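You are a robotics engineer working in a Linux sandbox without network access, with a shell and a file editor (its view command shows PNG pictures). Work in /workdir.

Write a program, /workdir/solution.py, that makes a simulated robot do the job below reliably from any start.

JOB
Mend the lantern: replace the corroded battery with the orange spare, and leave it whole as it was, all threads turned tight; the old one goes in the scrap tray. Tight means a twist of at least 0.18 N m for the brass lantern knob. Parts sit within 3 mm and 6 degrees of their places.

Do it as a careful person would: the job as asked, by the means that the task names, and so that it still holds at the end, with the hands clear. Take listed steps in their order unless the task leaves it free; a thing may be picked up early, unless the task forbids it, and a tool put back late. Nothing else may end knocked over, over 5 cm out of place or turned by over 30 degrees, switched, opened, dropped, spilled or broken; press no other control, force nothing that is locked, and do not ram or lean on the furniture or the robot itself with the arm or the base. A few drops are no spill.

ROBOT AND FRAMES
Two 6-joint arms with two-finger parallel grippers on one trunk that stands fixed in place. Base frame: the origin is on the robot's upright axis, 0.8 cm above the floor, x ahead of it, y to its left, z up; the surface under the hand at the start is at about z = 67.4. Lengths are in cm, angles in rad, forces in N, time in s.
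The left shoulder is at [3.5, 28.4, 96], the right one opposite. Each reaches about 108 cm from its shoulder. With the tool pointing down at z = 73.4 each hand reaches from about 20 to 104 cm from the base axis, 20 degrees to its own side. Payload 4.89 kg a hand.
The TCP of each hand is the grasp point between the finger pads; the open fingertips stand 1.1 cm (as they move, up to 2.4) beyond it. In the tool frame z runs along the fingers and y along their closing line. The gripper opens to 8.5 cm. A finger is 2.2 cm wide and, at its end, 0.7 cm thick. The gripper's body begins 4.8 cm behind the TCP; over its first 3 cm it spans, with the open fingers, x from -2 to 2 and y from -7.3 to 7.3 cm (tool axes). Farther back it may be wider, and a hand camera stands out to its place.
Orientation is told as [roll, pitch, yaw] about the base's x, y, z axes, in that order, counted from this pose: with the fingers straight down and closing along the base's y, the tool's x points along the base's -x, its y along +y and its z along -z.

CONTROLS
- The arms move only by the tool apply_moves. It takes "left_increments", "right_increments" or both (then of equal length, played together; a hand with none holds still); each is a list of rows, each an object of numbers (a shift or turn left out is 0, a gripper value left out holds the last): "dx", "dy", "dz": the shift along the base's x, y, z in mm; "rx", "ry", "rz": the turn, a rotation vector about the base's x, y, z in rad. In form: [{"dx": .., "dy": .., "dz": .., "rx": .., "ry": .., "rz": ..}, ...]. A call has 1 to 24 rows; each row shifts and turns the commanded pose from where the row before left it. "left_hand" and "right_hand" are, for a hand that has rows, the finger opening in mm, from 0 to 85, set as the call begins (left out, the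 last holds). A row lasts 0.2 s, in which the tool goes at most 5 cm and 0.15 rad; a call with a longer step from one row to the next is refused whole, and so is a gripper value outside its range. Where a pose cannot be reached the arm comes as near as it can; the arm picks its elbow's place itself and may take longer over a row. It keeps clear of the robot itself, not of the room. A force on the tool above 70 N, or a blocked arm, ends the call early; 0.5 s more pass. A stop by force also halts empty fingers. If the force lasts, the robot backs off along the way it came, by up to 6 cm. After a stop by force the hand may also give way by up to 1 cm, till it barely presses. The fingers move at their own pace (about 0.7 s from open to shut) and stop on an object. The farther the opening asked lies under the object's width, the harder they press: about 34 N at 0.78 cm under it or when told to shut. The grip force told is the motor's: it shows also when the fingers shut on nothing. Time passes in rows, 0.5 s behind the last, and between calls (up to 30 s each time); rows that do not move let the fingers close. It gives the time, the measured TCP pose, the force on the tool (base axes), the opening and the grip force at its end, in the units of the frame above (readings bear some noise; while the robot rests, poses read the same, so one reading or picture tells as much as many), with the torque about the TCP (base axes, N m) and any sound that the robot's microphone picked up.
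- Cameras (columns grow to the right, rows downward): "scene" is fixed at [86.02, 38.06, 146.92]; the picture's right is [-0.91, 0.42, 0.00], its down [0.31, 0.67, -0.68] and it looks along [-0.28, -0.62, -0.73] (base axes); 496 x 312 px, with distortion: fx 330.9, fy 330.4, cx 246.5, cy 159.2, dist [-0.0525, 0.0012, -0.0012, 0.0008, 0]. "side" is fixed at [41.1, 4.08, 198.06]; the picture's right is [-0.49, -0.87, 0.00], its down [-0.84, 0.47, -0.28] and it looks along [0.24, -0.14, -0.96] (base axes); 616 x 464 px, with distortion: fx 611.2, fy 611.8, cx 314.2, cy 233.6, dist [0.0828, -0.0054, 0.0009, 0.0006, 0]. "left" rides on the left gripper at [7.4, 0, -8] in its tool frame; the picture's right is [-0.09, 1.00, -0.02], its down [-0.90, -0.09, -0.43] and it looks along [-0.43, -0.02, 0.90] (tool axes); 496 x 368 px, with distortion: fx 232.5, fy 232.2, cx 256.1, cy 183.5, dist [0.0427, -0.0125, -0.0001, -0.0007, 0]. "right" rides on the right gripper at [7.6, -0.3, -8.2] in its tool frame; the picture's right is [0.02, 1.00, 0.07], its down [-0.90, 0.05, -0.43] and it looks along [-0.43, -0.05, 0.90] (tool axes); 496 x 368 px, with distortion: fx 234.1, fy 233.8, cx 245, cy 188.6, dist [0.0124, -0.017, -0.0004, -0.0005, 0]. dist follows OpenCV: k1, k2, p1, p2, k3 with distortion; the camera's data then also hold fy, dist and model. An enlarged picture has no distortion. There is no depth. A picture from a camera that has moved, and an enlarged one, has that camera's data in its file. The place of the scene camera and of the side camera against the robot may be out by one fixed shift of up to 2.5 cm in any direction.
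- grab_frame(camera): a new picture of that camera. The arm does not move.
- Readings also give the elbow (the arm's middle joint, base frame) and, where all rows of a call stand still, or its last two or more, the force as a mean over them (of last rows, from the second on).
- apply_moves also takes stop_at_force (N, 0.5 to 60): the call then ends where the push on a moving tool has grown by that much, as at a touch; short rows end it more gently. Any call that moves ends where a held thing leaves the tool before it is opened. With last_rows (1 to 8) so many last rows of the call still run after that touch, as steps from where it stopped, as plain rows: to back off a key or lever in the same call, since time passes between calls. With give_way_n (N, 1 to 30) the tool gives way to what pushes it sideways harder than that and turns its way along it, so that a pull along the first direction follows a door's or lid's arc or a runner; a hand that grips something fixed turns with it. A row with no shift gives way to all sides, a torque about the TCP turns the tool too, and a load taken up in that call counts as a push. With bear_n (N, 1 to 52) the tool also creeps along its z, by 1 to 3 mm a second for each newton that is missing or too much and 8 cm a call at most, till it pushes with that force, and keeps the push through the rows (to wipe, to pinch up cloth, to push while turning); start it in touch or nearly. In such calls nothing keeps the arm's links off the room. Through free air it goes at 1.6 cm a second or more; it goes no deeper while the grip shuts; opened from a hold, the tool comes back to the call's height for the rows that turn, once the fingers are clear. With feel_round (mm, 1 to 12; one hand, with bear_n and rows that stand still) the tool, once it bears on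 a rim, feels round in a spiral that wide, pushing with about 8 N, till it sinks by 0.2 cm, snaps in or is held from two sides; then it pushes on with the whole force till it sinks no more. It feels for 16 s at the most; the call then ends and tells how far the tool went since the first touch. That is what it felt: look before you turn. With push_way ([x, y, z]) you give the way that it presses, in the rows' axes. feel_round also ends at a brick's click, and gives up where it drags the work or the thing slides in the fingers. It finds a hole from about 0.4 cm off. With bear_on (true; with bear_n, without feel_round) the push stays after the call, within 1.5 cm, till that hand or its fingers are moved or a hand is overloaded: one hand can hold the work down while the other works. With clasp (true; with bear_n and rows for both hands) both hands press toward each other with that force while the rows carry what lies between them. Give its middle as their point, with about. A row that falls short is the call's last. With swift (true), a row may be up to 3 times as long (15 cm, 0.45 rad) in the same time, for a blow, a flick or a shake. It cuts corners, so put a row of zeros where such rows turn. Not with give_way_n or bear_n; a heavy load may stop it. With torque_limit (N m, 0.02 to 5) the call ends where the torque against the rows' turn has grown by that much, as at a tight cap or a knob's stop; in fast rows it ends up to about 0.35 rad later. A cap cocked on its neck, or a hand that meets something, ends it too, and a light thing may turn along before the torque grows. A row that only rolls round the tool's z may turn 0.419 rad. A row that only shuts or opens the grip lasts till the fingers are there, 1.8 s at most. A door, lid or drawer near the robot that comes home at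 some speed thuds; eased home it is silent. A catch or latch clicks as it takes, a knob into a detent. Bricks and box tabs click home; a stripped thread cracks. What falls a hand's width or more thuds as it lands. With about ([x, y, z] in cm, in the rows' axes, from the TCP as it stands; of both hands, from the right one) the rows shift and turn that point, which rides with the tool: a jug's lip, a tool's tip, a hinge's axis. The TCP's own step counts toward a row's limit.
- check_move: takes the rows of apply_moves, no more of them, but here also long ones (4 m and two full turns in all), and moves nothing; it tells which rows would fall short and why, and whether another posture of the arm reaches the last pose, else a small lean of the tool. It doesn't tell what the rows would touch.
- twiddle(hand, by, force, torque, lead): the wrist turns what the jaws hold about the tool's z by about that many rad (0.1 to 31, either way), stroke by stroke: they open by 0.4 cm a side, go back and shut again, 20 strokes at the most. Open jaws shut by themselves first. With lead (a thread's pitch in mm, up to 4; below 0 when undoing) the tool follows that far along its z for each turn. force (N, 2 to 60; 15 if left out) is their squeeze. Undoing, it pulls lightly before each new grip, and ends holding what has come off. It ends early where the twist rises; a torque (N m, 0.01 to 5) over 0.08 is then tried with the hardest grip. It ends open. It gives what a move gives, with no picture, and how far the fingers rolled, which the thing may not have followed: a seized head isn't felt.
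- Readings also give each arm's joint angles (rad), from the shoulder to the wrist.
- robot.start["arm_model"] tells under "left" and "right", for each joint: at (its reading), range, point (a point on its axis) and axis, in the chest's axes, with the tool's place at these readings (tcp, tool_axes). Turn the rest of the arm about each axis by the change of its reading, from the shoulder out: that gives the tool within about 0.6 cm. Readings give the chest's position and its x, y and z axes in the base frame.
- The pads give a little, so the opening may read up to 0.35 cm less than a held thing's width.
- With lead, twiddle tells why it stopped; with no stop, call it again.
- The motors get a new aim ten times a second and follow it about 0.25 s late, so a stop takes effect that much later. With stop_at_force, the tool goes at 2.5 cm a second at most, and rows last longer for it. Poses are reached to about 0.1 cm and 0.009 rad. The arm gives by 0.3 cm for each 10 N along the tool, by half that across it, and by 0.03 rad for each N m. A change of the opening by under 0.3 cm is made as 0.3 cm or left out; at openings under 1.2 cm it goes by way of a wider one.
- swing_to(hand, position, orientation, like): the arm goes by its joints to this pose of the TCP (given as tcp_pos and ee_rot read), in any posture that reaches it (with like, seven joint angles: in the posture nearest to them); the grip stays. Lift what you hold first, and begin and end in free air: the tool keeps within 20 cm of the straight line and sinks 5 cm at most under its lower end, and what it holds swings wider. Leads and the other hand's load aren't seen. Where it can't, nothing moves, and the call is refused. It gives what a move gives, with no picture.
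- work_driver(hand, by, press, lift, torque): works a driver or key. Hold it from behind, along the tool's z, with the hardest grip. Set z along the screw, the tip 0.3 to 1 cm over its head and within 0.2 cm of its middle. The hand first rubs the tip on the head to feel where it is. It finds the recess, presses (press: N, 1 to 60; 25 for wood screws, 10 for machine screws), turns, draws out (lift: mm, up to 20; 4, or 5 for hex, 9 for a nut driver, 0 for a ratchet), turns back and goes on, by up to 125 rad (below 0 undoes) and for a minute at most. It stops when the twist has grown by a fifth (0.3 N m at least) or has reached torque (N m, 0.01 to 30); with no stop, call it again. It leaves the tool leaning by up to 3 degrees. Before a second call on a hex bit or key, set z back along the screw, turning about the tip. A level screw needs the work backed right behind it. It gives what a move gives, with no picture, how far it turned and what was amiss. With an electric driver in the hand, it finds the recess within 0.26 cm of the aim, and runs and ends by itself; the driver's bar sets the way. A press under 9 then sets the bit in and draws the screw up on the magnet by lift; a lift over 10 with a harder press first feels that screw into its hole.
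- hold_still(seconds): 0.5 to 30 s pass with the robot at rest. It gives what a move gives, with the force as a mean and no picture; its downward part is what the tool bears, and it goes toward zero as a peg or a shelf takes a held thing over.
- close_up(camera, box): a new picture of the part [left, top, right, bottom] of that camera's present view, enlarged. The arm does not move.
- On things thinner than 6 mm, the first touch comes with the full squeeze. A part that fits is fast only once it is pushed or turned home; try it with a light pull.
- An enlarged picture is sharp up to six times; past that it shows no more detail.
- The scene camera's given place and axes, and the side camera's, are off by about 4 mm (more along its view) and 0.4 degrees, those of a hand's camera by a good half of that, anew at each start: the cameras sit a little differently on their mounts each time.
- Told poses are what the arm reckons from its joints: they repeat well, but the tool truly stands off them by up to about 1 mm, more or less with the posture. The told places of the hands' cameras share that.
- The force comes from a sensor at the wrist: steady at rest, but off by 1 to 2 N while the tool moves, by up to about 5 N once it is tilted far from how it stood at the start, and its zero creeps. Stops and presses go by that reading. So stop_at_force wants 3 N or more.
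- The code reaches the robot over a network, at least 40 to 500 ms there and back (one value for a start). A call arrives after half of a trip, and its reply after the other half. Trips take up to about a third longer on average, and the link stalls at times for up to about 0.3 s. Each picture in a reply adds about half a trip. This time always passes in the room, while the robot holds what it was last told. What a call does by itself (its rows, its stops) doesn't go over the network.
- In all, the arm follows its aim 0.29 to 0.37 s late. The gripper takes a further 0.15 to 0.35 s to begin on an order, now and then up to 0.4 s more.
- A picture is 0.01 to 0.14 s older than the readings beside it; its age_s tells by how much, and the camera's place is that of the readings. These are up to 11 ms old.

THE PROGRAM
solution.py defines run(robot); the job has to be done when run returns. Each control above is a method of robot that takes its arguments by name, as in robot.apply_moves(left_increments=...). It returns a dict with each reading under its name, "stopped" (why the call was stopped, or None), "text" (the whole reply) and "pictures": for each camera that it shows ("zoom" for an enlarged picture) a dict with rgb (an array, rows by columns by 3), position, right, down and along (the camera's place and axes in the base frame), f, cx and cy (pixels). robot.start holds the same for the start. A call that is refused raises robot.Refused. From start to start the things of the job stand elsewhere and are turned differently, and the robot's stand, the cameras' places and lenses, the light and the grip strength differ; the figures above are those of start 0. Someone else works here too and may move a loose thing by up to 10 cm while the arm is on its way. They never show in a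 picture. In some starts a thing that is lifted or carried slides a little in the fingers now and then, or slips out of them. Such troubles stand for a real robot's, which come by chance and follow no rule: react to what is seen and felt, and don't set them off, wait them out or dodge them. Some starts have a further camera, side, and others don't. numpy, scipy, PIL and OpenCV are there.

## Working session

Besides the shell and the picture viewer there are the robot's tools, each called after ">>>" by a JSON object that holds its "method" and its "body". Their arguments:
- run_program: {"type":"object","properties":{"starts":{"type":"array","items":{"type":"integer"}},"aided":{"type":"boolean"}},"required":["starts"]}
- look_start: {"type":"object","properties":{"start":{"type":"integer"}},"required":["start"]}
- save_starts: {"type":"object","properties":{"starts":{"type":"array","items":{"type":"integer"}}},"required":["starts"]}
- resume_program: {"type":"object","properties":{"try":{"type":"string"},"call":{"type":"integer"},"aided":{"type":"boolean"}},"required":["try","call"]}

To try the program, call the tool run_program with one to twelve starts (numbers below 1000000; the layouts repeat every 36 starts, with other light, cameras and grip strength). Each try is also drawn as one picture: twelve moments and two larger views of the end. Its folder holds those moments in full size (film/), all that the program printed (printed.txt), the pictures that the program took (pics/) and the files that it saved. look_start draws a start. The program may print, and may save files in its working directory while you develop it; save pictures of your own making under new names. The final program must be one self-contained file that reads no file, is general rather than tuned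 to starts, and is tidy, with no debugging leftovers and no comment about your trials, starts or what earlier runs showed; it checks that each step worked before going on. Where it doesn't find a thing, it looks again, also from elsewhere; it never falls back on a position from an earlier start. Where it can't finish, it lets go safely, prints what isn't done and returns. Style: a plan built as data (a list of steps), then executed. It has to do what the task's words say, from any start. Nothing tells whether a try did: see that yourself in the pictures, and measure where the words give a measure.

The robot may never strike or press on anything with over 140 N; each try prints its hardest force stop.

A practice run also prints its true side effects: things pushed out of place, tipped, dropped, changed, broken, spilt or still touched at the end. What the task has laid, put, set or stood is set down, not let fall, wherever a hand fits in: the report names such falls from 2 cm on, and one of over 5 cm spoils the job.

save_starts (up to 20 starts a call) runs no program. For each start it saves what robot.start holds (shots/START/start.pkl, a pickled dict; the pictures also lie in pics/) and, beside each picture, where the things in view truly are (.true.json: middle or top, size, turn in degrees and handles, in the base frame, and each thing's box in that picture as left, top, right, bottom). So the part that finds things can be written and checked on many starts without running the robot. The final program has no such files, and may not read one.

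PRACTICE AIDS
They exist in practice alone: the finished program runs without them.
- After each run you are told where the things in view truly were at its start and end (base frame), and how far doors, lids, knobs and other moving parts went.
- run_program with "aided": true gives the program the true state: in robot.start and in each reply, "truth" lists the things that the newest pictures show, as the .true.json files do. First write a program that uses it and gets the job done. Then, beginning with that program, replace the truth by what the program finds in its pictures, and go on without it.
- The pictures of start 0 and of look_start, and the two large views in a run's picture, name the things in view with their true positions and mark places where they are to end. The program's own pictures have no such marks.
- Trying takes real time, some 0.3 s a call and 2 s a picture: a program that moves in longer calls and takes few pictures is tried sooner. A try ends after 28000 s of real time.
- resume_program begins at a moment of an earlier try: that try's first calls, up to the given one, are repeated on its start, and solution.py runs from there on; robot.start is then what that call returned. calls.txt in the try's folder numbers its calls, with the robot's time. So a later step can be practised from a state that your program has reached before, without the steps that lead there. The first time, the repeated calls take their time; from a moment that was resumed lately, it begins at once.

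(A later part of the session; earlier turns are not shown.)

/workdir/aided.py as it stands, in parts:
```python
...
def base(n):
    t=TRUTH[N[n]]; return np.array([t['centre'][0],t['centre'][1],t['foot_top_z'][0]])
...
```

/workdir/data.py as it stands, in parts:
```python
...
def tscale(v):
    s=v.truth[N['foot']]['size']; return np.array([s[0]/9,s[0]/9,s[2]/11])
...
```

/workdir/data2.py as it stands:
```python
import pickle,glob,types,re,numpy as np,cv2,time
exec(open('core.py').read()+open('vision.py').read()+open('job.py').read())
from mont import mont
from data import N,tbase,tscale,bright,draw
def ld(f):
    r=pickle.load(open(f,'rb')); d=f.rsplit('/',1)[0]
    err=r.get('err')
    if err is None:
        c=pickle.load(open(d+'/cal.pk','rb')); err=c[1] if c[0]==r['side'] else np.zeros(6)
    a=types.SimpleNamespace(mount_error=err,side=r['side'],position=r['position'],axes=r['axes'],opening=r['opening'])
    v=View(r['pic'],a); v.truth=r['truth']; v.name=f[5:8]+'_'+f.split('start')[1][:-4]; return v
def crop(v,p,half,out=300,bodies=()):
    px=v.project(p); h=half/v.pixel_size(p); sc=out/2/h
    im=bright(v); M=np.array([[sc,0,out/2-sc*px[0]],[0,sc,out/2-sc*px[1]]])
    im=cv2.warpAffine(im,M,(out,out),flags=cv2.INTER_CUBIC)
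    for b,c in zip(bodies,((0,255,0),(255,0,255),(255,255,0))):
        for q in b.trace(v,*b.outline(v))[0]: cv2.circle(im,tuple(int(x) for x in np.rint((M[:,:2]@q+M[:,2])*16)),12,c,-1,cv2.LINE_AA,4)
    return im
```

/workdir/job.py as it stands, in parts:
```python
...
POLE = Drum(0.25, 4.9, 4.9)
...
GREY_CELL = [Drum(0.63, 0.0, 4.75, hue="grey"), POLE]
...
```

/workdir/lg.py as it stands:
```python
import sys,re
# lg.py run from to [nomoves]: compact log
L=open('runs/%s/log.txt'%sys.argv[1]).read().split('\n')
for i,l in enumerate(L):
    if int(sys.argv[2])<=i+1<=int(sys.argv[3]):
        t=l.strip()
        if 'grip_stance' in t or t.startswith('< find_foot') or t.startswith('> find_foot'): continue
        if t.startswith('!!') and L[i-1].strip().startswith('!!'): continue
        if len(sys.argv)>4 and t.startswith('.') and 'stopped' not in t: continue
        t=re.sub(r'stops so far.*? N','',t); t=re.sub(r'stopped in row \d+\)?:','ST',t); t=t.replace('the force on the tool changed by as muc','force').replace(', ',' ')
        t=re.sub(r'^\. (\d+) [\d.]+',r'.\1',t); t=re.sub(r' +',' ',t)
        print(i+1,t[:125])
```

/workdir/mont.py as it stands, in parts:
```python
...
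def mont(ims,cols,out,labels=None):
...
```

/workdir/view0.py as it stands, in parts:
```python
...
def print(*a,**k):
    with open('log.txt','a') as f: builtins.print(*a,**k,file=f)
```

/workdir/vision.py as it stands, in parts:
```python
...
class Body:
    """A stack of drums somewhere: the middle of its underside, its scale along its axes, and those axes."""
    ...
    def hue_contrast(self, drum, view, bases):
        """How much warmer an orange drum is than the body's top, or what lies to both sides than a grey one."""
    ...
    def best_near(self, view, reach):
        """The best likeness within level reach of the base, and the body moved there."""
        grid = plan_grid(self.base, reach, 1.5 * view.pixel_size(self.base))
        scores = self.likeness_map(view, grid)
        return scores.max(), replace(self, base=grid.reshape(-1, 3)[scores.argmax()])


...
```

>>> {"method": "run_program", "body": {"starts": [37,39,40,41,42,44,47,48,51,52,54,55], "aided": true}}

```text
start 37: the program ran to its end; ended at 912 s after 342 calls; force stops 0; side effects: none; picture: runs/021_start37/film.png
truly, at the start (base frame, cm): cast lantern foot middle [78.2, -23.3, 73.6], turned -148.0 degrees; clear lantern globe middle [78.2, -23.3, 72.9], turned -148.0 degrees; solar lantern hood middle [78.2, -23.3, 76.7], turned -148.0 degrees; orange spare middle [80.6, 2.9, 71.8], turned -107.0 degrees; brass lantern knob middle [78.2, -23.3, 78.7], turned -100.0 degrees; corroded battery middle [79.2, -22.6, 73.2], turned -148.0 degrees; scrap top [74.8, -46.3, 68.6], turned -104.0 degrees; scrap tray middle [74.8, -46.3, 69.3], turned -104.0 degrees; spare cell holder middle [79.3, 5.4, 69.5], turned -92.0 degrees
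truly, at the end (base frame, cm): cast lantern foot middle [78.2, -23.2, 73.6], turned -150.0 degrees; clear lantern globe middle [78.2, -23.2, 72.9], turned -150.0 degrees; solar lantern hood middle [78.2, -23.2, 76.7], turned -152.0 degrees; orange spare middle [79.3, -22.5, 73.2], turned -100.0 degrees; brass lantern knob middle [78.2, -23.2, 78.6], turned -20.0 degrees; corroded battery middle [75.0, -46.6, 69.3], turned -128.0 degrees; scrap top [74.8, -46.3, 68.6], turned -105.0 degrees; scrap tray middle [74.8, -46.3, 69.3], turned -105.0 degrees
truly, parts that move: tachometer button slides from 0 (shut) to 2 (open) mm: -0 at the start, -0 to -0 on the way, -0 at the end; copper pickup ring turns from -20 (shut) to 20 (open) degrees: 0.5 at the start, 0.5 to 0.5 on the way, 0.5 at the end; tester jaw slides from 9 (shut) to 0 (open) mm: 0 at the start, 0 to 0 on the way, 0 at the end
DROP knob
Trouble: left the tool
DROP knob
Trouble: left the tool
DROP globe
Trouble: left the tool
The knob is tightened to 0.35 N m.
The lantern is mended.

start 39: the program ran to its end; ended at 371 s after 164 calls; force stops 0; side effects: gl old was dropped, not set down; picture: runs/021_start39/film.png
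truly, at the start (base frame, cm): cast lantern foot middle [79.9, 34.5, 72.9], turned -77.0 degrees; clear lantern globe middle [79.9, 34.5, 72.3], turned -77.0 degrees; solar lantern hood middle [79.9, 34.5, 75.8], turned -77.0 degrees; orange spare middle [78.5, 49.1, 71.2], turned -29.0 degrees; brass lantern knob middle [79.9, 34.5, 77.7], turned -77.0 degrees; corroded battery middle [79.6, 35.7, 72.5], turned -77.0 degrees; scrap top [91.6, 6.6, 68.2], turned -68.0 degrees; spare cell holder middle [76.7, 51.5, 69.0], turned -95.0 degrees
truly, at the end (base frame, cm): cast lantern foot middle [79.8, 34.6, 72.9], turned -76.0 degrees; clear lantern globe middle [72.5, 42.2, 71.0], turned -77.0 degrees; solar lantern hood middle [86.0, 44.5, 68.8], turned -69.0 degrees; orange spare middle [78.5, 49.1, 71.2], turned -29.0 degrees; brass lantern knob middle [87.5, 27.2, 68.7], turned -162.0 degrees; corroded battery middle [79.5, 35.8, 72.5], turned -75.0 degrees; scrap top [91.6, 6.6, 68.2], turned -68.0 degrees; spare cell holder middle [76.7, 51.5, 69.0], turned -95.0 degrees
truly, parts that move: light meter power button slides from 0 (shut) to 2 (open) mm: -0 at the start, -0 to -0 on the way, -0 at the end; copper pickup ring turns from -20 (shut) to 20 (open) degrees: -0 at the start, -0 to -0 on the way, -0 at the end; pickup leads turns from -4 (shut) to 30 (open) degrees: 0 at the start, 0 to 0 on the way, 0 at the end; tester jaw slides from 8 (shut) to 0 (open) mm: 0 at the start, 0 to 0 on the way, 0 at the end; tachometer button slides from 0 (shut) to 2 (open) mm: -0 at the start, -0 to -0 on the way, -0 at the end
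DROP old battery
Trouble: left the tool
Trouble: the old battery cannot be got at
Trouble: the old battery cannot be got at
Trouble: the old battery cannot be got at
Not done: lay the old battery in the scrap tray; put the spare in; put the globe back; put the hood back; set the knob on the rod; screw the knob tight; stand the lantern where it was; look the work over; take the hands away.

start 40: the program ran to its end; ended at 396 s after 150 calls; force stops 0; side effects: none; picture: runs/021_start40/film.png
truly, at the start (base frame, cm): cast lantern foot middle [92.3, 20.8, 69.0], turned -15.0 degrees; clear lantern globe middle [92.3, 20.8, 68.3], turned -15.0 degrees; solar lantern hood middle [92.3, 20.8, 71.8], turned -15.0 degrees; orange spare middle [90.0, 37.9, 67.2], turned 27.0 degrees; brass lantern knob middle [92.3, 20.8, 73.8], turned 91.0 degrees; corroded battery middle [91.1, 21.2, 68.6], turned -15.0 degrees; scrap top [95.0, 2.0, 64.3], turned -77.0 degrees; spare cell holder middle [88.0, 40.9, 65.1], turned -87.0 degrees
truly, at the end (base frame, cm): cast lantern foot middle [92.3, 20.8, 69.0], turned -12.0 degrees; clear lantern globe middle [95.1, 45.2, 67.0], turned 3.0 degrees; solar lantern hood middle [95.0, 31.0, 64.9], turned 19.0 degrees; orange spare middle [90.0, 37.9, 67.2], turned 27.0 degrees; brass lantern knob middle [85.9, 29.5, 64.8], turned 83.0 degrees; corroded battery middle [91.1, 21.1, 68.6], turned -12.0 degrees; scrap top [95.0, 2.0, 64.3], turned -77.0 degrees
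truly, parts that move: tachometer button slides from 0 (shut) to 2 (open) mm: -0 at the start, -0 to -0 on the way, -0 at the end; copper pickup ring turns from -20 (shut) to 20 (open) degrees: -0 at the start, -0 to -0 on the way, -0 at the end
DROP hood
Trouble: left the tool
DROP hood
Trouble: left the tool
DROP globe
Trouble: left the tool
Trouble: the globe did not meet the table
Trouble: the globe did not meet the table
Trouble: the globe did not meet the table
Trouble: the globe did not meet the table
Not done: put the globe aside; lay the old battery in the scrap tray; put the spare in; put the globe back; put the hood back; set the knob on the rod; screw the knob tight; stand the lantern where it was; look the work over; take the hands away.

start 41: the program ran to its end; ended at 790 s after 326 calls; force stops 0; side effects: gl old was dropped, not set down; picture: runs/021_start41/film.png
truly, at the start (base frame, cm): cast lantern foot middle [73.4, 37.9, 69.8], turned -69.0 degrees; clear lantern globe middle [73.4, 37.9, 69.1], turned -69.0 degrees; solar lantern hood middle [73.4, 37.9, 72.7], turned -69.0 degrees; orange spare middle [70.0, 50.2, 68.1], turned 34.0 degrees; brass lantern knob middle [73.4, 37.9, 74.6], turned 39.0 degrees; corroded battery middle [73.0, 39.0, 69.4], turned -69.0 degrees; scrap top [83.6, 11.8, 65.2], turned -111.0 degrees; spare cell holder middle [69.7, 50.0, 66.0], turned -59.0 degrees
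truly, at the end (base frame, cm): cast lantern foot middle [73.6, 38.1, 69.8], turned -68.0 degrees; clear lantern globe middle [73.6, 38.1, 69.1], turned -69.0 degrees; solar lantern hood middle [73.5, 38.1, 72.7], turned -59.0 degrees; orange spare middle [73.1, 39.2, 69.4], turned -53.0 degrees; brass lantern knob middle [73.6, 38.1, 74.5], turned -96.0 degrees; corroded battery middle [87.1, 13.4, 65.8], turned 127.0 degrees; scrap top [83.6, 11.8, 65.2], turned -111.0 degrees; spare cell holder middle [69.7, 50.0, 66.0], turned -59.0 degrees
truly, parts that move: light meter power button slides from 0 (shut) to 2 (open) mm: -0 at the start, -0 to -0 on the way, -0 at the end; copper pickup ring turns from -20 (shut) to 20 (open) degrees: -2.7 at the start, -2.7 to -2.7 on the way, -2.7 at the end; pickup leads turns from -4 (shut) to 30 (open) degrees: -1.2 at the start, -1.2 to -1.2 on the way, -1.2 at the end; tachometer button slides from 0 (shut) to 2 (open) mm: -0 at the start, -0 to -0 on the way, -0 at the end; tester jaw slides from 8 (shut) to 0 (open) mm: 0 at the start, 0 to 0 on the way, 0 at the end
DROP knob
Trouble: left the tool
DROP knob
Trouble: left the tool
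DROP hood
Trouble: left the tool
DROP hood
Trouble: left the tool
DROP old battery
Trouble: left the tool
DROP globe
Trouble: left the tool
The knob is tightened to 0.38 N m.
The lantern is mended.

start 42: the program ran to its end; ended at 669 s after 252 calls; force stops 0; side effects: none; picture: runs/021_start42/film.png
truly, at the start (base frame, cm): cast lantern foot middle [81.0, 6.0, 71.1], turned -133.0 degrees; clear lantern globe middle [81.0, 6.0, 70.4], turned -133.0 degrees; solar lantern hood middle [81.0, 6.0, 73.9], turned -133.0 degrees; orange spare middle [78.5, 19.0, 69.4], turned 32.0 degrees; brass lantern knob middle [81.0, 6.0, 75.9], turned 64.0 degrees; corroded battery middle [81.8, 6.9, 70.7], turned -133.0 degrees; scrap top [79.7, -23.8, 66.5], turned -99.0 degrees; scrap tray middle [79.7, -23.8, 67.2], turned -99.0 degrees; spare cell holder middle [80.1, 19.3, 67.3], turned -106.0 degrees
truly, at the end (base frame, cm): cast lantern foot middle [80.7, 6.1, 71.1], turned -144.0 degrees; clear lantern globe middle [80.7, 6.1, 70.4], turned -148.0 degrees; solar lantern hood middle [80.7, 6.1, 73.9], turned -143.0 degrees; orange spare middle [81.7, 6.8, 70.7], turned -105.0 degrees; brass lantern knob middle [80.7, 6.1, 75.7], turned -46.0 degrees; corroded battery middle [80.4, -23.6, 67.1], turned -150.0 degrees; scrap top [79.7, -23.8, 66.5], turned -99.0 degrees
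truly, parts that move: light meter power button slides from 0 (shut) to 2 (open) mm: -0 at the start, -0 to -0 on the way, -0 at the end; copper pickup ring turns from -20 (shut) to 20 (open) degrees: -1.1 at the start, -1.1 to -1.1 on the way, -1.1 at the end; pickup leads turns from -4 (shut) to 30 (open) degrees: -0.3 at the start, -0.3 to -0.3 on the way, -0.3 at the end; tachometer button slides from 0 (shut) to 2 (open) mm: -0 at the start, -0 to -0 on the way, -0 at the end; tester jaw slides from 8 (shut) to 0 (open) mm: 0 at the start, 0 to 0 on the way, 0 at the end
The knob is tightened to 0.39 N m.
The lantern is mended.

start 44: the program ran to its end; ended at 1157 s after 470 calls; force stops 0; side effects: gl cell on the floor; picture: runs/021_start44/film.png
truly, at the start (base frame, cm): cast lantern foot middle [86.2, 6.5, 73.3], turned -85.0 degrees; clear lantern globe middle [86.2, 6.5, 72.5], turned -85.0 degrees; solar lantern hood middle [86.2, 6.5, 76.3], turned -85.0 degrees; orange spare middle [82.0, 30.7, 71.4], turned 147.0 degrees; brass lantern knob middle [86.2, 6.5, 78.3], turned -85.0 degrees; corroded battery middle [86.1, 7.7, 72.8], turned -85.0 degrees; scrap top [88.2, -9.0, 68.3], turned -94.0 degrees; spare cell holder middle [83.9, 32.2, 69.2], turned -93.0 degrees
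truly, at the end (base frame, cm): cast lantern foot middle [86.2, 6.5, 73.3], turned -85.0 degrees; clear lantern globe middle [76.3, 10.0, 71.2], turned -127.0 degrees; solar lantern hood middle [88.9, 16.7, 69.0], turned -46.0 degrees; orange spare middle [7.7, 15.8, 0.2], turned -80.0 degrees; brass lantern knob middle [79.2, -2.0, 68.8], turned -111.0 degrees; corroded battery middle [88.2, -9.0, 68.9], turned -137.0 degrees; scrap top [88.2, -9.0, 68.3], turned -94.0 degrees
truly, parts that move: tachometer button slides from 0 (shut) to 2 (open) mm: -0 at the start, -0 to -0 on the way, -0 at the end; pickup leads turns from -4 (shut) to 30 (open) degrees: -1.3 at the start, -1.3 to -1.3 on the way, -1.3 at the end; copper pickup ring turns from -20 (shut) to 20 (open) degrees: -2.8 at the start, -2.8 to -2.8 on the way, -2.8 at the end; tester jaw slides from 8 (shut) to 0 (open) mm: 0 at the start, 0 to 0 on the way, 0 at the end; light meter power button slides from 0 (shut) to 2 (open) mm: -0 at the start, -0 to -0 on the way, -0 at the end; flashlight button slides from 0 (shut) to 2 (open) mm: -0 at the start, -0 to -0 on the way, -0 at the end; green board lead turns from 0 (shut) to 40 (open) degrees: 8 at the start, 8 to 8 on the way, 8 at the end
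DROP globe
Trouble: left the tool
Trouble: the fingers missed the globe
DROP old battery
Trouble: left the tool
DROP spare
Trouble: left the tool
Trouble: the spare is not to be found
Trouble: the fingers missed the spare
Trouble: the spare is not to be found
Not done: put the spare in; put the globe back; put the hood back; set the knob on the rod; screw the knob tight; stand the lantern where it was; look the work over; take the hands away.

start 47: the program ran to its end; ended at 826 s after 344 calls; force stops 0; side effects: none; picture: runs/021_start47/film.png
truly, at the start (base frame, cm): cast lantern foot middle [78.5, -15.4, 74.5], turned -116.0 degrees; clear lantern globe middle [78.5, -15.4, 73.7], turned -116.0 degrees; solar lantern hood middle [78.5, -15.4, 77.5], turned -116.0 degrees; orange spare middle [82.9, 10.9, 72.6], turned -30.0 degrees; brass lantern knob middle [78.5, -15.4, 79.5], turned 37.0 degrees; corroded battery middle [79.0, -14.3, 74.0], turned -116.0 degrees; scrap top [77.7, -28.9, 69.5], turned -83.0 degrees; scrap tray middle [77.7, -28.9, 70.2], turned -83.0 degrees; tachometer button middle [93.5, -32.0, 72.1], slid to -0.0 (shut 0.0, open 0.2); battery tester middle [92.0, -46.5, 70.6], turned -58.0 degrees; tester jaw middle [94.6, -47.9, 71.6], slid to 0.0 (shut 0.8, open 0.0)
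truly, at the end (base frame, cm): cast lantern foot middle [78.6, -15.4, 74.5], turned -116.0 degrees; clear lantern globe middle [78.7, -15.3, 73.7], turned -111.0 degrees; solar lantern hood middle [78.6, -15.4, 77.5], turned -119.0 degrees; orange spare middle [79.2, -14.3, 74.0], turned -172.0 degrees; brass lantern knob middle [78.6, -15.4, 79.4], turned 62.0 degrees; corroded battery middle [78.1, -29.0, 70.1], turned 66.0 degrees; scrap top [77.8, -28.9, 69.5], turned -83.0 degrees
truly, parts that move: tachometer button slides from 0 (shut) to 2 (open) mm: -0 at the start, -0 to -0 on the way, -0 at the end; tester jaw slides from 8 (shut) to 0 (open) mm: 0 at the start, 0 to 0 on the way, 0 at the end; pickup leads turns from -4 (shut) to 30 (open) degrees: 0.3 at the start, 0.3 to 0.3 on the way, 0.3 at the end; copper pickup ring turns from -20 (shut) to 20 (open) degrees: 0.1 at the start, 0.1 to 0.1 on the way, 0.1 at the end; light meter power button slides from 0 (shut) to 2 (open) mm: -0 at the start, -0 to -0 on the way, -0 at the end
DROP knob
Trouble: left the tool
DROP knob
Trouble: left the tool
DROP globe
Trouble: left the tool
DROP hood
Trouble: left the tool
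The knob is tightened to 0.36 N m.
The lantern is mended.

start 48: the program ran to its end; ended at 391 s after 169 calls; force stops 0; side effects: gl old was dropped, not set down; picture: runs/021_start48/film.png
truly, at the start (base frame, cm): cast lantern foot middle [81.0, 10.1, 78.0], turned -114.0 degrees; clear lantern globe middle [81.0, 10.1, 77.3], turned -114.0 degrees; solar lantern hood middle [81.0, 10.1, 81.1], turned -114.0 degrees; orange spare middle [74.9, 34.2, 76.1], turned 4.0 degrees; brass lantern knob middle [81.0, 10.1, 83.2], turned 140.0 degrees; corroded battery middle [81.5, 11.2, 77.6], turned -114.0 degrees; scrap top [72.7, -12.8, 72.9], turned -112.0 degrees; spare cell holder middle [76.4, 34.0, 73.8], turned -82.0 degrees; scrap tray middle [72.7, -12.8, 73.7], turned -112.0 degrees
truly, at the end (base frame, cm): cast lantern foot middle [80.9, 10.1, 78.0], turned -114.0 degrees; clear lantern globe middle [69.6, 10.7, 75.9], turned -116.0 degrees; solar lantern hood middle [80.1, 21.3, 73.6], turned -131.0 degrees; orange spare middle [81.4, 11.3, 77.6], turned -132.0 degrees; brass lantern knob middle [73.3, 2.5, 73.5], turned 59.0 degrees; corroded battery middle [72.9, -13.0, 73.6], turned -144.0 degrees; scrap top [72.7, -12.8, 72.9], turned -112.0 degrees; blank sheet middle [96.3, 5.1, 72.6], its own corners [[89.3, 15.5, 72.6], [89.7, -5.4, 72.6], [103.2, -5.2, 72.6], [102.9, 15.7, 72.6]], 100% lying open; circuit drawing middle [96.3, 4.6, 72.6], its own corners [[89.6, 15.1, 72.6], [89.3, -5.8, 72.6], [102.9, -5.9, 72.8], [103.2, 15.0, 72.6]], 100% lying open; spare cell holder middle [76.4, 34.0, 73.8], turned -82.0 degrees; scrap tray middle [72.7, -12.8, 73.7], turned -112.0 degrees; solar transmitter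 board middle [104.7, 22.0, 73.3], turned -83.0 degrees; optical tachometer middle [100.1, -12.6, 74.0], turned -92.0 degrees; yellow rotor middle [107.6, -4.8, 74.5], turned -108.0 degrees; white rotor middle [112.7, 9.7, 75.3], turned -115.0 degrees; tile-mounted pulse motor middle [112.7, 13.3, 75.6], turned -102.0 degrees
truly, parts that move: tachometer button slides from 0 (shut) to 2 (open) mm: -0 at the start, -0 to -0 on the way, -0 at the end; light meter power button slides from 0 (shut) to 2 (open) mm: -0 at the start, -0 to -0 on the way, -0 at the end; copper pickup ring turns from -20 (shut) to 20 (open) degrees: -0.9 at the start, -0.9 to -0.9 on the way, -0.9 at the end; tester jaw slides from 9 (shut) to 0 (open) mm: 0 at the start, 0 to 0 on the way, 0 at the end
DROP old battery
Trouble: left the tool
DROP spare
Trouble: left the tool
  ~~~~~~~~~^^^^^^
  File "solution.py", line 1425, in g
    try: r=f(self,*a,**k)
           ~^^^^^^^^^^^^^
  File "solution.py", line 1047, in take
    self.locate(part)
    ~~~~~~~~~~~^^^^^^
  File "solution.py", line 994, in locate
    self.sight_seat(part)
    ~~~~~~~~~~~~~~~^^^^^^
  File "solution.py", line 869, in sight_seat
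    self.find_socket(view, part.seated)
    ~~~~~~~~~~~~~~~~^^^^^^^^^^^^^^^^^^^
  File "solution.py", line 843, in find_socket
    socket = replace(self.seat(self.parts["hood"]), drums=SOCKET + CELL_HEAD * filled)
                                                                   ~~~~~~~~~~^~~~~~~~
TypeError: can't multiply sequence by non-int of type 'numpy.bool'

start 51: the program ran to its end; ended at 859 s after 360 calls; force stops 0; side effects: gl old was dropped, not set down; picture: runs/021_start51/film.png
truly, at the start (base frame, cm): cast lantern foot middle [80.2, 7.4, 75.8], turned -74.0 degrees; clear lantern globe middle [80.2, 7.4, 75.1], turned -74.0 degrees; solar lantern hood middle [80.2, 7.4, 78.7], turned -74.0 degrees; orange spare middle [84.2, 21.2, 74.0], turned -43.0 degrees; brass lantern knob middle [80.2, 7.4, 80.6], turned -74.0 degrees; corroded battery middle [79.8, 8.5, 75.4], turned -74.0 degrees; scrap top [95.1, -20.8, 71.0], turned -106.0 degrees; spare cell holder middle [85.8, 24.0, 71.9], turned -76.0 degrees
truly, at the end (base frame, cm): cast lantern foot middle [80.3, 7.9, 75.8], turned -72.0 degrees; clear lantern globe middle [80.3, 7.8, 75.1], turned -73.0 degrees; solar lantern hood middle [80.3, 7.8, 78.7], turned -73.0 degrees; orange spare middle [79.9, 9.0, 75.4], turned -108.0 degrees; brass lantern knob middle [80.3, 7.9, 80.6], turned 161.0 degrees; corroded battery middle [97.1, -17.2, 71.7], turned -77.0 degrees; scrap top [95.2, -20.8, 71.0], turned -106.0 degrees
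truly, parts that move: light meter power button slides from 0 (shut) to 2 (open) mm: -0 at the start, -0 to -0 on the way, -0 at the end; tachometer button slides from 0 (shut) to 2 (open) mm: -0 at the start, -0 to -0 on the way, -0 at the end; copper pickup ring turns from -20 (shut) to 20 (open) degrees: -0 at the start, -0 to -0 on the way, -0 at the end; tester jaw slides from 8 (shut) to 0 (open) mm: 0 at the start, 0 to 0 on the way, 0 at the end
DROP globe
Trouble: left the tool
DROP old battery
Trouble: left the tool
Trouble: the fingers missed the hood
DROP hood
Trouble: left the tool
The knob is tightened to 0.34 N m.
The lantern is mended.

start 52: the program ran to its end; ended at 727 s after 297 calls; force stops 0; side effects: aa cell was pushed out of place; picture: runs/021_start52/film.png
truly, at the start (base frame, cm): cast lantern foot middle [86.5, -9.1, 74.0], turned -117.0 degrees; clear lantern globe middle [86.5, -9.1, 73.3], turned -117.0 degrees; solar lantern hood middle [86.5, -9.1, 76.9], turned -117.0 degrees; orange spare middle [93.1, 10.6, 72.3], turned -93.0 degrees; brass lantern knob middle [86.5, -9.1, 78.8], turned 120.0 degrees; scrap top [88.1, -40.3, 69.4], turned -97.0 degrees
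truly, at the end (base frame, cm): cast lantern foot middle [86.5, -9.0, 74.0], turned -116.0 degrees; clear lantern globe middle [83.7, -26.8, 72.1], turned -128.0 degrees; solar lantern hood middle [83.7, 1.8, 70.0], turned -77.0 degrees; orange spare middle [93.1, 10.6, 72.3], turned -93.0 degrees; brass lantern knob middle [89.8, -19.2, 69.8], turned -3.0 degrees; corroded battery middle [95.6, -28.1, 69.6], turned -100.0 degrees; scrap top [88.1, -40.3, 69.4], turned -97.0 degrees
truly, parts that move: light meter power button slides from 0 (shut) to 2 (open) mm: -0 at the start, -0 to -0 on the way, -0 at the end; tachometer button slides from 0 (shut) to 2 (open) mm: -0 at the start, -0 to -0 on the way, -0 at the end; copper pickup ring turns from -20 (shut) to 20 (open) degrees: -0.5 at the start, -0.5 to -0.5 on the way, -0.5 at the end; tester jaw slides from 9 (shut) to 0 (open) mm: 0 at the start, 0 to 0 on the way, 0 at the end
DROP knob
Trouble: left the tool
DROP knob
Trouble: left the tool
DROP old battery
Trouble: left the tool
Trouble: the old battery is not to be found
Trouble: the fingers missed the old battery
Trouble: the right hand met something on its way
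Trouble: the right hand met something on its way
Trouble: the right hand met something on its way
Trouble: the right hand met something on its way
Trouble: stopped in row 6 (right hand): the held thing left the tool; the commanded pose is now the measured one
Not done: lay the old battery in the scrap tray; put the spare in; put the globe back; put the hood back; set the knob on the rod; screw the knob tight; stand the lantern where it was; look the work over; take the hands away.

start 54: the program ran to its end; ended at 308 s after 138 calls; force stops 0; side effects: none; picture: runs/021_start54/film.png
truly, at the start (base frame, cm): cast lantern foot middle [75.0, 6.0, 69.5], turned -135.0 degrees; clear lantern globe middle [75.0, 6.0, 68.8], turned -135.0 degrees; solar lantern hood middle [75.0, 6.0, 72.3], turned -135.0 degrees; orange spare middle [69.4, 31.5, 67.8], turned 173.0 degrees; brass lantern knob middle [75.0, 6.0, 74.1], turned -161.0 degrees; corroded battery middle [75.8, 6.8, 69.1], turned -135.0 degrees; scrap top [76.8, -14.2, 64.9], turned -65.0 degrees; spare cell holder middle [69.1, 33.1, 65.7], turned -81.0 degrees; scrap tray middle [76.8, -14.2, 65.6], turned -65.0 degrees; light meter power button middle [77.1, 44.6, 66.7], slid to -0.0 (shut 0.0, open 0.2); light meter middle [78.7, 47.1, 66.0], turned -34.0 degrees
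truly, at the end (base frame, cm): cast lantern foot middle [75.0, 6.0, 69.5], turned -132.0 degrees; clear lantern globe middle [81.6, -3.6, 67.6], turned -137.0 degrees; solar lantern hood middle [77.7, 17.5, 65.5], turned -99.0 degrees; orange spare middle [75.8, 6.9, 69.1], turned 30.0 degrees; brass lantern knob middle [72.4, -4.3, 65.4], turned -162.0 degrees; corroded battery middle [77.2, -12.8, 65.5], turned -11.0 degrees; scrap top [76.8, -14.2, 64.9], turned -65.0 degrees; circuit drawing middle [93.9, 10.7, 64.6], its own corners [[85.4, 19.0, 64.6], [89.8, -0.4, 64.6], [102.4, 2.4, 64.7], [98.0, 21.8, 64.6]], 100% lying open; blank sheet middle [93.8, 11.2, 64.6], its own corners [[85.1, 19.2, 64.6], [90.0, 0.0, 64.6], [102.5, 3.2, 64.6], [97.6, 22.5, 64.6]], 100% lying open; scrap tray middle [76.8, -14.2, 65.6], turned -65.0 degrees; tachometer button middle [95.4, -7.6, 67.4], slid to -0.0 (shut 0.0, open 0.2); optical tachometer middle [96.0, -6.8, 66.0], turned -36.0 degrees; spare cell holder middle [69.1, 33.1, 65.7], turned -81.0 degrees; solar transmitter board middle [100.2, 27.0, 65.2], turned -79.0 degrees; pickup leads middle [104.9, 20.3, 65.4], turned to -1.0 degrees (shut -4.0, open 30.0); copper pickup ring middle [103.6, 23.8, 65.0], turned to -2.2 degrees (shut -20.0, open 20.0)
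truly, parts that move: light meter power button slides from 0 (shut) to 2 (open) mm: -0 at the start, -0 to -0 on the way, -0 at the end; tachometer button slides from 0 (shut) to 2 (open) mm: -0 at the start, -0 to -0 on the way, -0 at the end; pickup leads turns from -4 (shut) to 30 (open) degrees: -1 at the start, -1 to -1 on the way, -1 at the end; copper pickup ring turns from -20 (shut) to 20 (open) degrees: -2.2 at the start, -2.2 to -2.2 on the way, -2.2 at the end; tester jaw slides from 8 (shut) to 0 (open) mm: 0 at the start, 0 to 0 on the way, 0 at the end; flashlight button slides from 0 (shut) to 2 (open) mm: -0 at the start, -0 to -0 on the way, -0 at the end
DROP spare
Trouble: left the tool
  ~~~~~~~~~^^^^^^
  File "solution.py", line 1425, in g
    try: r=f(self,*a,**k)
           ~^^^^^^^^^^^^^
  File "solution.py", line 1047, in take
    self.locate(part)
    ~~~~~~~~~~~^^^^^^
  File "solution.py", line 994, in locate
    self.sight_seat(part)
    ~~~~~~~~~~~~~~~^^^^^^
  File "solution.py", line 869, in sight_seat
    self.find_socket(view, part.seated)
    ~~~~~~~~~~~~~~~~^^^^^^^^^^^^^^^^^^^
  File "solution.py", line 843, in find_socket
    socket = replace(self.seat(self.parts["hood"]), drums=SOCKET + CELL_HEAD * filled)
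                                                                   ~~~~~~~~~~^~~~~~~~
TypeError: can't multiply sequence by non-int of type 'numpy.bool'

start 55: the program ran to its end; ended at 554 s after 215 calls; force stops 0; side effects: gl old was dropped, not set down; picture: runs/021_start55/film.png
truly, at the start (base frame, cm): cast lantern foot middle [89.3, 17.5, 68.8], turned -135.0 degrees; clear lantern globe middle [89.3, 17.5, 68.1], turned -135.0 degrees; solar lantern hood middle [89.3, 17.5, 71.6], turned -135.0 degrees; orange spare middle [78.9, 40.8, 67.1], turned -105.0 degrees; brass lantern knob middle [89.3, 17.5, 73.5], turned 26.0 degrees; scrap top [87.8, -4.6, 64.2], turned -97.0 degrees; spare cell holder middle [78.7, 42.5, 65.0], turned -82.0 degrees
truly, at the end (base frame, cm): cast lantern foot middle [89.3, 17.5, 68.8], turned -134.0 degrees; clear lantern globe middle [88.2, 28.7, 66.9], turned -151.0 degrees; solar lantern hood middle [80.8, 24.2, 64.8], turned -131.0 degrees; orange spare middle [78.9, 40.8, 67.1], turned -105.0 degrees; brass lantern knob middle [81.6, 9.2, 64.7], turned -63.0 degrees; corroded battery middle [89.7, 18.8, 69.4], turned -129.0 degrees; scrap top [87.8, -4.6, 64.2], turned -97.0 degrees; spare cell holder middle [78.7, 42.5, 65.0], turned -82.0 degrees
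truly, parts that move: tachometer button slides from 0 (shut) to 2 (open) mm: -0 at the start, -0 to -0 on the way, -0 at the end; copper pickup ring turns from -20 (shut) to 20 (open) degrees: -0.6 at the start, -0.6 to -0.6 on the way, -0.6 at the end; pickup leads turns from -4 (shut) to 30 (open) degrees: -0.1 at the start, -0.1 to -0.1 on the way, -0.1 at the end; tester jaw slides from 8 (shut) to 0 (open) mm: 0 at the start, 0 to 0 on the way, 0 at the end; toy robot body turns from -16 (shut) to 16 (open) degrees: 0 at the start, 0 to 0 on the way, 0 at the end; green board lead turns from 0 (shut) to 40 (open) degrees: 8 at the start, 8 to 8 on the way, 8 at the end
DROP old battery
Trouble: left the tool
Trouble: the fingers missed the old battery
Trouble: the fingers missed the old battery
Trouble: the fingers missed the old battery
Not done: lay the old battery in the scrap tray; put the spare in; put the globe back; put the hood back; set the knob on the rod; screw the knob tight; stand the lantern where it was; look the work over; take the hands away.
```

```bash
cd /workdir
for s in 39 40 55; do echo "=== $s"; n=$(grep -n "DROP" runs/021_start$s/log.txt | tail -1 | cut -d: -f1); python3 lg.py 021_start$s $n $((n+75)) x | sed -E 's/(> confirm [a-z ]+ \(B[^B]*),B.*/\1/' | cut -c1-100 | grep -v "1.50 = \|< confirm = True" | head -27; done
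```

```text
=== 39
171 DROP old battery [79.56 35.84 84.55] [82.32 28.14 85.31]
172 !! sight_tray left the tool
174 > recover
177 > scrap old battery
178 > sight_tray
180 < find_tray (v21) = ([91.5 6.5 68.4],0.00)
181 < sight_tray = False
182 > take old battery
188 > confirm old battery (B[82.32 28.11 67.81]) 2.23
191 < confirm = False
192 > search old battery
194 likely (0.05,B[82.98 32.74 68.44][0.04 1. 0. ])
195 likely (0.05,B[71.8 30.3 68.44][0.87 0.49 0. ])
197 likely (0.05,B[73.19 23.3 68.44][0.94 0.33 0. ])
198 likely (0.05,B[71.59 30.43 68.44][0.99 0.17 0. ])
200 likely (0.06,B[88.29 12.4 68.44][0.94 0.33 0. ])
201 likely (0.06,B[76.64 7.83 68.44][0.99 0.17 0. ])
203 likely (0.07,B[97.42 21.21 68.44][-0.13 0.99 0. ])
204 likely (0.06,B[96.29 28.19 68.44][-0.29 0.96 0. ])
206 likely (0.08,B[83.09 50.07 68.44][-1. 0.08 0. ])
207 likely (0.06,B[85.3 35.34 68.44][-0.45 0.89 0. ])
209 likely (0.05,B[70.14 40.14 68.44][-0.29 0.96 0. ])
210 likely (0.05,B[74.25 34.69 68.44][0.21 0.98 0. ])
212 likely (0.06,B[88.69 12.55 68.44][0.94 0.33 0. ])
213 likely (0.06,B[99.69 15.48 68.44][0.99 0.17 0. ])
215 likely (0.05,B[102.49 41.85 68.44][0.94 0.33 0. ])
216 likely (0.05,B[93.09 37.28 68.44][0.99 0.17 0. ])
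=== 40
228 DROP globe [84.49 49. 73.44] [84.49 48.99 71.48]
229 !! lower left the tool
232 > recover
234 > set_down
235 > lower [84.52 49.01 69.99] 0.26 0.00
238 > sink 69.99
239 .134 l [84.51 49.01 71.49] [-0.001 0.26] F [1.2 0.2 1.4] T -0.03 w 5.12 ST forceh
240 < sink = False
241 < lower = False
242 !! set_down the globe did not meet the table
244 > recover
246 > set_down
247 > lower [80.77 39.25 69.99] 0.14 0.00
250 > sink 69.99
251 .138 l [80.78 39.22 71.48] [-0.003 0.148] F [1.6 -0.1 1.4] T 0.0 w 5.12 ST forceh
252 < sink = False
253 < lower = False
254 !! set_down the globe did not meet the table
256 > recover
258 > set_down
259 > lower [82.27 22. 69.99] -0.09 0.00
262 > sink 69.99
263 .142 l [82.27 21.98 71.49] [-0.002 -0.086] F [1.4 0.6 0.8] T -0.01 w 5.12 ST forceh
264 < sink = False
265 < lower = False
266 !! set_down the globe did not meet the table
268 > recover
=== 55
181 DROP old battery [90.19 18.43 80.06] [88.39 10.28 81.12]
182 !! sight_tray left the tool
184 > recover
187 > scrap old battery
188 > sight_tray
190 < find_tray (v25) = ([88. -4.5 63.8],0.00)
191 < sight_tray = False
192 > take old battery
198 > confirm old battery (B[88.37 10.27 63.84]) 1.18
201 < confirm = False
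202 > search old battery
204 likely (0.06,B[92.12 15.03 64.48][0.21 0.98 0. ])
205 likely (0.06,B[88.3 1.69 64.48][-1. 0.08 0. ])
207 likely (0.07,B[68.3 11.7 64.48][-0.13 0.99 0. ])
208 likely (0.06,B[73.67 3.15 64.48][0.99 0.17 0. ])
210 likely (0.09,B[ 96.62 -12.93 63.84])
211 likely (0.07,B[91.43 -3.57 64.48][0.04 1. 0. ])
213 likely (0.07,B[95.4 20.8 64.48][-0.13 0.99 0. ])
214 likely (0.06,B[94.65 15.1 64.48][-0.13 0.99 0. ])
216 likely (0.11,B[106.37 -0.82 64.48][-0.29 0.96 0. ])
217 likely (0.11,B[110.27 0.23 64.48][-0.29 0.96 0. ])
219 likely (0.12,B[ 69.52 -10.53 63.84])
220 likely (0.06,B[70.4 -6.7 64.48][-0.13 0.99 0. ])
222 likely (0.06,B[70.2 29.84 64.48][-1. 0.08 0. ])
223 likely (0.06,B[67.19 21.62 64.48][1. 0. 0.])
227 likely (0.26,B[ 99.51 -14.88 64.48][-0.45 0.89 0. ])
228 > confirm old battery (B[ 99.21 -15.01 64.48][-0.31 0.95 0. ]
```

```bash
cd /workdir && for s in 37 39 40 41 44 47 48 51 52 55; do echo "=== $s"; grep -E "DROP|FOUND|seen_seated =" runs/021_start$s/log.txt | awk '/DROP/{n=2; print; next} n>0{print; n--}' | sed -E 's/ +/ /g; s/, / /g' | cut -c1-90; done 2>&1 | awk '!(/FOUND/ && p~/FOUND/ && $0~/\[0\. 0\. 1\.\]/ && $NF==0){print} {p=$0}' | sed -E 's/\[0\. 0\. 1\.\]/up/; s/^(DROP [a-z ]+\[[^]]*\]).*/\1/' | tr '\n' ';' | sed 's/===/\n===/g'
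```

```text
=== 37; DROP knob [ 70.91 -31.19 74.36] [ 70.94 -31.22 72.47]; FOUND [ 70.97 -31.18 69.08] up true [71.0 -31.2 69.1] 0; DROP knob [ 71. -31.3 81.09] [ 71.02 -31.28 79.17]; FOUND [ 67.64 -31.16 69.08] [ 0. 0. -1.] true [67.7 -31.2 69.1] 180; FOUND [ 71.14 -31.31 69.32] [-0.27 0.96 0. ] true [71.1 -31.3 69.3] 90; DROP globe [ 80.05 -33.52 86.91] [ 80.05 -33.51 86.93]; FOUND [ 80.05 -33.51 71.54] up true [80.1 -33.6 71.6] 0;
=== 39; DROP old battery [79.56 35.84 84.55] [82.32 28.14 85.31]; FOUND [104.25 -7.48 69.55] [-0.6 0.8 0. ] true [79.5 35.8 72.5] 0; FOUND [104.69 -8.06 69.55] [-0.6 0.8 0. ] true [79.5 35.8 72.5] 0;
=== 40; DROP hood [94.95 30.95 66.92] [94.93 30.94 66.01]; FOUND [95.02 30.99 64.91] [ 0. -0. 1.] true [95.0 31.0 64.9] 0; DROP hood [95.01 31. 66.71] [95.03 30.96 66.02]; FOUND [94.93 31.02 64.91] up true [94.9 31.0 64.9] 0; DROP globe [84.49 49. 73.44] [84.49 48.99 71.48];
=== 41; DROP knob [81.49 29.48 68.04] [81.49 29.49 67.2 ]; FOUND [81.47 29.49 65.63] up true [81.5 29.5 65.6] 0; DROP knob [81.45 29.51 77. ] [81.44 29.5 79.32]; FOUND [82.52 29.16 65.63] up true [82.6 29.1 65.6] 0; DROP hood [79.19 48.23 77.76] [79.2 48.23 75.82]; FOUND [79.23 48.22 65.78] up true [79.2 48.2 65.8] 0; DROP hood [79.31 48.31 75.62] [79.28 48.3 73.72]; FOUND [80.08 47.39 65.78] up true [80.1 47.4 65.8] 0; DROP old battery [83.51 12.04 84.04] [83.5 12.03 84.01]; FOUND [69.95 50.18 68.15] up true [70.0 50.2 68.1] 0; < seen_seated = True; DROP globe [73.49 38.04 76.16] [73.52 38.05 74.42]; < seen_seated = True; < seen_seated = True;
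=== 44; DROP globe [76.17 10. 81.72] [76.18 10.01 79.71]; FOUND [73.17 7.25 70.44] [1. 0.05 0. ] true [73.7 -1.5 70.4] 90; FOUND [73.74 -1.54 70.44] [0.21 0.98 0. ] true [73.7 -1.5 70.4] 90; DROP old battery [85.47 4.9 85.58] [82.79 -6.49 86.89]; FOUND [79.41 -7.9 68.6 ] [0.21 0.98 0. ] true [79.4 -8.0 68.6] 90; FOUND [77.08 23.1 68.6 ] [-1. 0.08 0. ] true [77.2 23.1 68.6] 90; DROP spare [82.5 28.08 85.41] [84.35 17.31 85.41]; FOUND [99.59 38.35 68.6 ] [0.75 0.67 0. ] true [7.7 15.8 0.2] 90;
=== 47; DROP knob [82.24 -4.95 73.9 ] [82.25 -4.93 73.39]; FOUND [82.24 -4.97 70.03] up true [82.2 -5.0 70.0] 0; DROP knob [82.18 -5.06 73.48] [82.19 -5.04 72.46]; FOUND [82.22 -5.02 70.03] up true [82.2 -5.0 70.0] 0; DROP globe [76.19 2.51 80.69] [76.22 2.49 78.67]; FOUND [76.62 2.13 72.47] up true [76.6 2.1 72.4] 0; DROP hood [ 78.59 -15.47 80.1 ] [ 78.54 -15.48 79.06]; FOUND [ 68.83 -19.27 70.19] up true [68.8 -19.3 70.2] 0; < seen_seated = True;
=== 48; DROP old battery [ 72.82 -12.73 91.67] [ 72.84 -12.73 91.7 ]; FOUND [ 80.29 -16.77 73.23] [-0.86 0.52 0. ] true [80.4 -16.9 73.2] 90; FOUND [81.47 -0.36 75.03] [ 0. -0. 1.] true [81.5 -0.4 75.0] 180; DROP spare [81.36 11.31 84.96] [81.38 11.29 83.17]; < seen_seated = True;
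=== 51; DROP globe [80.75 28.11 88.85] [80.82 30.98 88.88]; FOUND [80.85 31.28 73.94] up true [80.8 31.3 73.9] 0; FOUND [83.03 -2.83 73.05] [ 0. -0. 1.] true [82.9 -2.7 73.0] 0; DROP old battery [ 93.78 -20.1 87.65] [ 93.83 -20.06 87.68]; FOUND [84.31 21.24 74.17] up true [84.2 21.2 74.0] 0; < seen_seated = True; DROP hood [80.5 7.5 81.67] [80.55 7.5 80.69]; FOUND [80.78 18.32 71.76] [ 0. -0. 1.] true [80.7 18.3 71.7] 0; < seen_seated = True;
=== 52; DROP knob [ 89.74 -19.28 75.89] [ 89.75 -19.27 73.96]; FOUND [ 89.82 -19.32 69.8 ] up true [89.8 -19.3 69.8] 0; DROP knob [ 89.77 -19.31 78.79] [ 89.74 -19.3 76.9 ]; FOUND [ 85.16 -14.88 70.06] [ 0.67 -0.75 0. ] true [85.1 -14.9 70.0] 90; FOUND [ 89.78 -19.19 69.8 ] [ 0. -0. 1.] true [89.7 -19.2 69.8] 0; DROP old battery [ 86.92 -38.86 85.64] [ 86.99 -38.84 85.67]; FOUND [ 76.48 -33.92 69.62] [-0.89 0.45 0. ] true [76.6 -34.0 69.6] 90; FOUND [102.27 -61.42 70.72] [0.94 0.33 0. ] true [92.7 -27.5 71.2] 180;
=== 55; DROP old battery [90.19 18.43 80.06] [88.39 10.28 81.12]; FOUND [106.71 -29.69 65.55] [0.98 0.22 0. ] true [89.7 18.8 69.4] 20; FOUND [106.55 -29.67 65.55] [0.98 0.22 0. ] true [89.7 18.8 69.4] 20;
```

```bash
cd /workdir; n=$(grep -n "FOUND.*76.48" runs/021_start52/log.txt | cut -d: -f1); python3 lg.py 021_start52 $n $((n+45)) x | cut -c1-110 | tail -14; ls runs/021_start52/v*old* | head -9 | xargs -n1 basename | tr '\n' ' '; cat > t20.py <<'EOF'
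from data2 import *
import sys
ims=[];labs=[]
for f in sorted(glob.glob('runs/021_start52/v*old*'))[5:8]+sorted(glob.glob('runs/021_start48/v*confirm-old*'))[-2:]:
    v=ld(f); c=np.array(v.truth['corroded battery']['centre']); b=Body(GREY_CELL,np.zeros(3),tscale(v)); b=replace(b,base=c-b.middle)
    s,q=b.best_near(v,.4); s2,q2=replace(b,drums=[replace(GREY_CELL[0],hue=None),POLE]).best_near(v,.4)
    print(v.name,c,'%.2f nohue %.2f hue %.2f'%(s,s2,replace(b,base=q2.base).hue_contrast(GREY_CELL[0],v,q2.base[None,None])[0,0]))
    ims.append(crop(v,b.middle,6,240,[q2])); labs.append(v.name[:11])
mont(ims,5,'v/a.png',labs)
EOF
python3 t20.py
```

```text
339 > confirm old battery (B[ 92.75 -27.5 69. ]) 0.01
342 < confirm = False
343 > search old battery
345 likely (0.18,B[ 92.9 -27.5 69. ])
346 > confirm old battery (B[ 92.9 -27.5 69. ],B[ 92.9 -27.5 70.1])
349 < confirm = False
350 likely (0.07,B[ 88.39 -33.69 69.62][-1. 0.08 0. ])
352 likely (0.09,B[ 70.6 -36.35 69. ])
353 likely (0.07,B[ 78.17 -22.21 69.62][-0.97 0.25 0. ])
355 likely (0.07,B[ 95.14 -50.74 69.62][-1. 0.08 0. ])
356 likely (0.06,B[ 92.06 -39.15 69.62][0.04 1. 0. ])
358 likely (0.06,B[ 91.08 -12.65 69.62][0.21 0.98 0. ])
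359 likely (0.05,B[ 89.96 -10.5 69.62][-0.29 0.96 0. ])
361 likely (0.07,B[ 75.99 -36.34 69.62][-1. 0.08 0. ])
v032_confirm-old.pkl v033_confirm-old.pkl v034_search-old.pkl v035_search-old.pkl v036_confirm-old.pkl v037_confirm-old.pkl v038_confirm-old.pkl v039_confirm-old.pkl v040_search-old.pkl 021_52/v037_confirm-old [ 76.6 -34.   69.6] 0.02 nohue 0.10 hue 0.01
021_52/v038_confirm-old [ 92.7 -27.5  71.2] 0.07 nohue 0.36 hue 0.05
021_52/v039_confirm-old [ 92.7 -27.5  71.2] 0.16 nohue 0.41 hue 0.11
021_48/v027_confirm-old [81.5 -0.4 75. ] 0.44 nohue 0.45 hue 0.29
021_48/v028_confirm-old [81.5 -0.4 75. ] 0.35 nohue 0.40 hue 0.26
```

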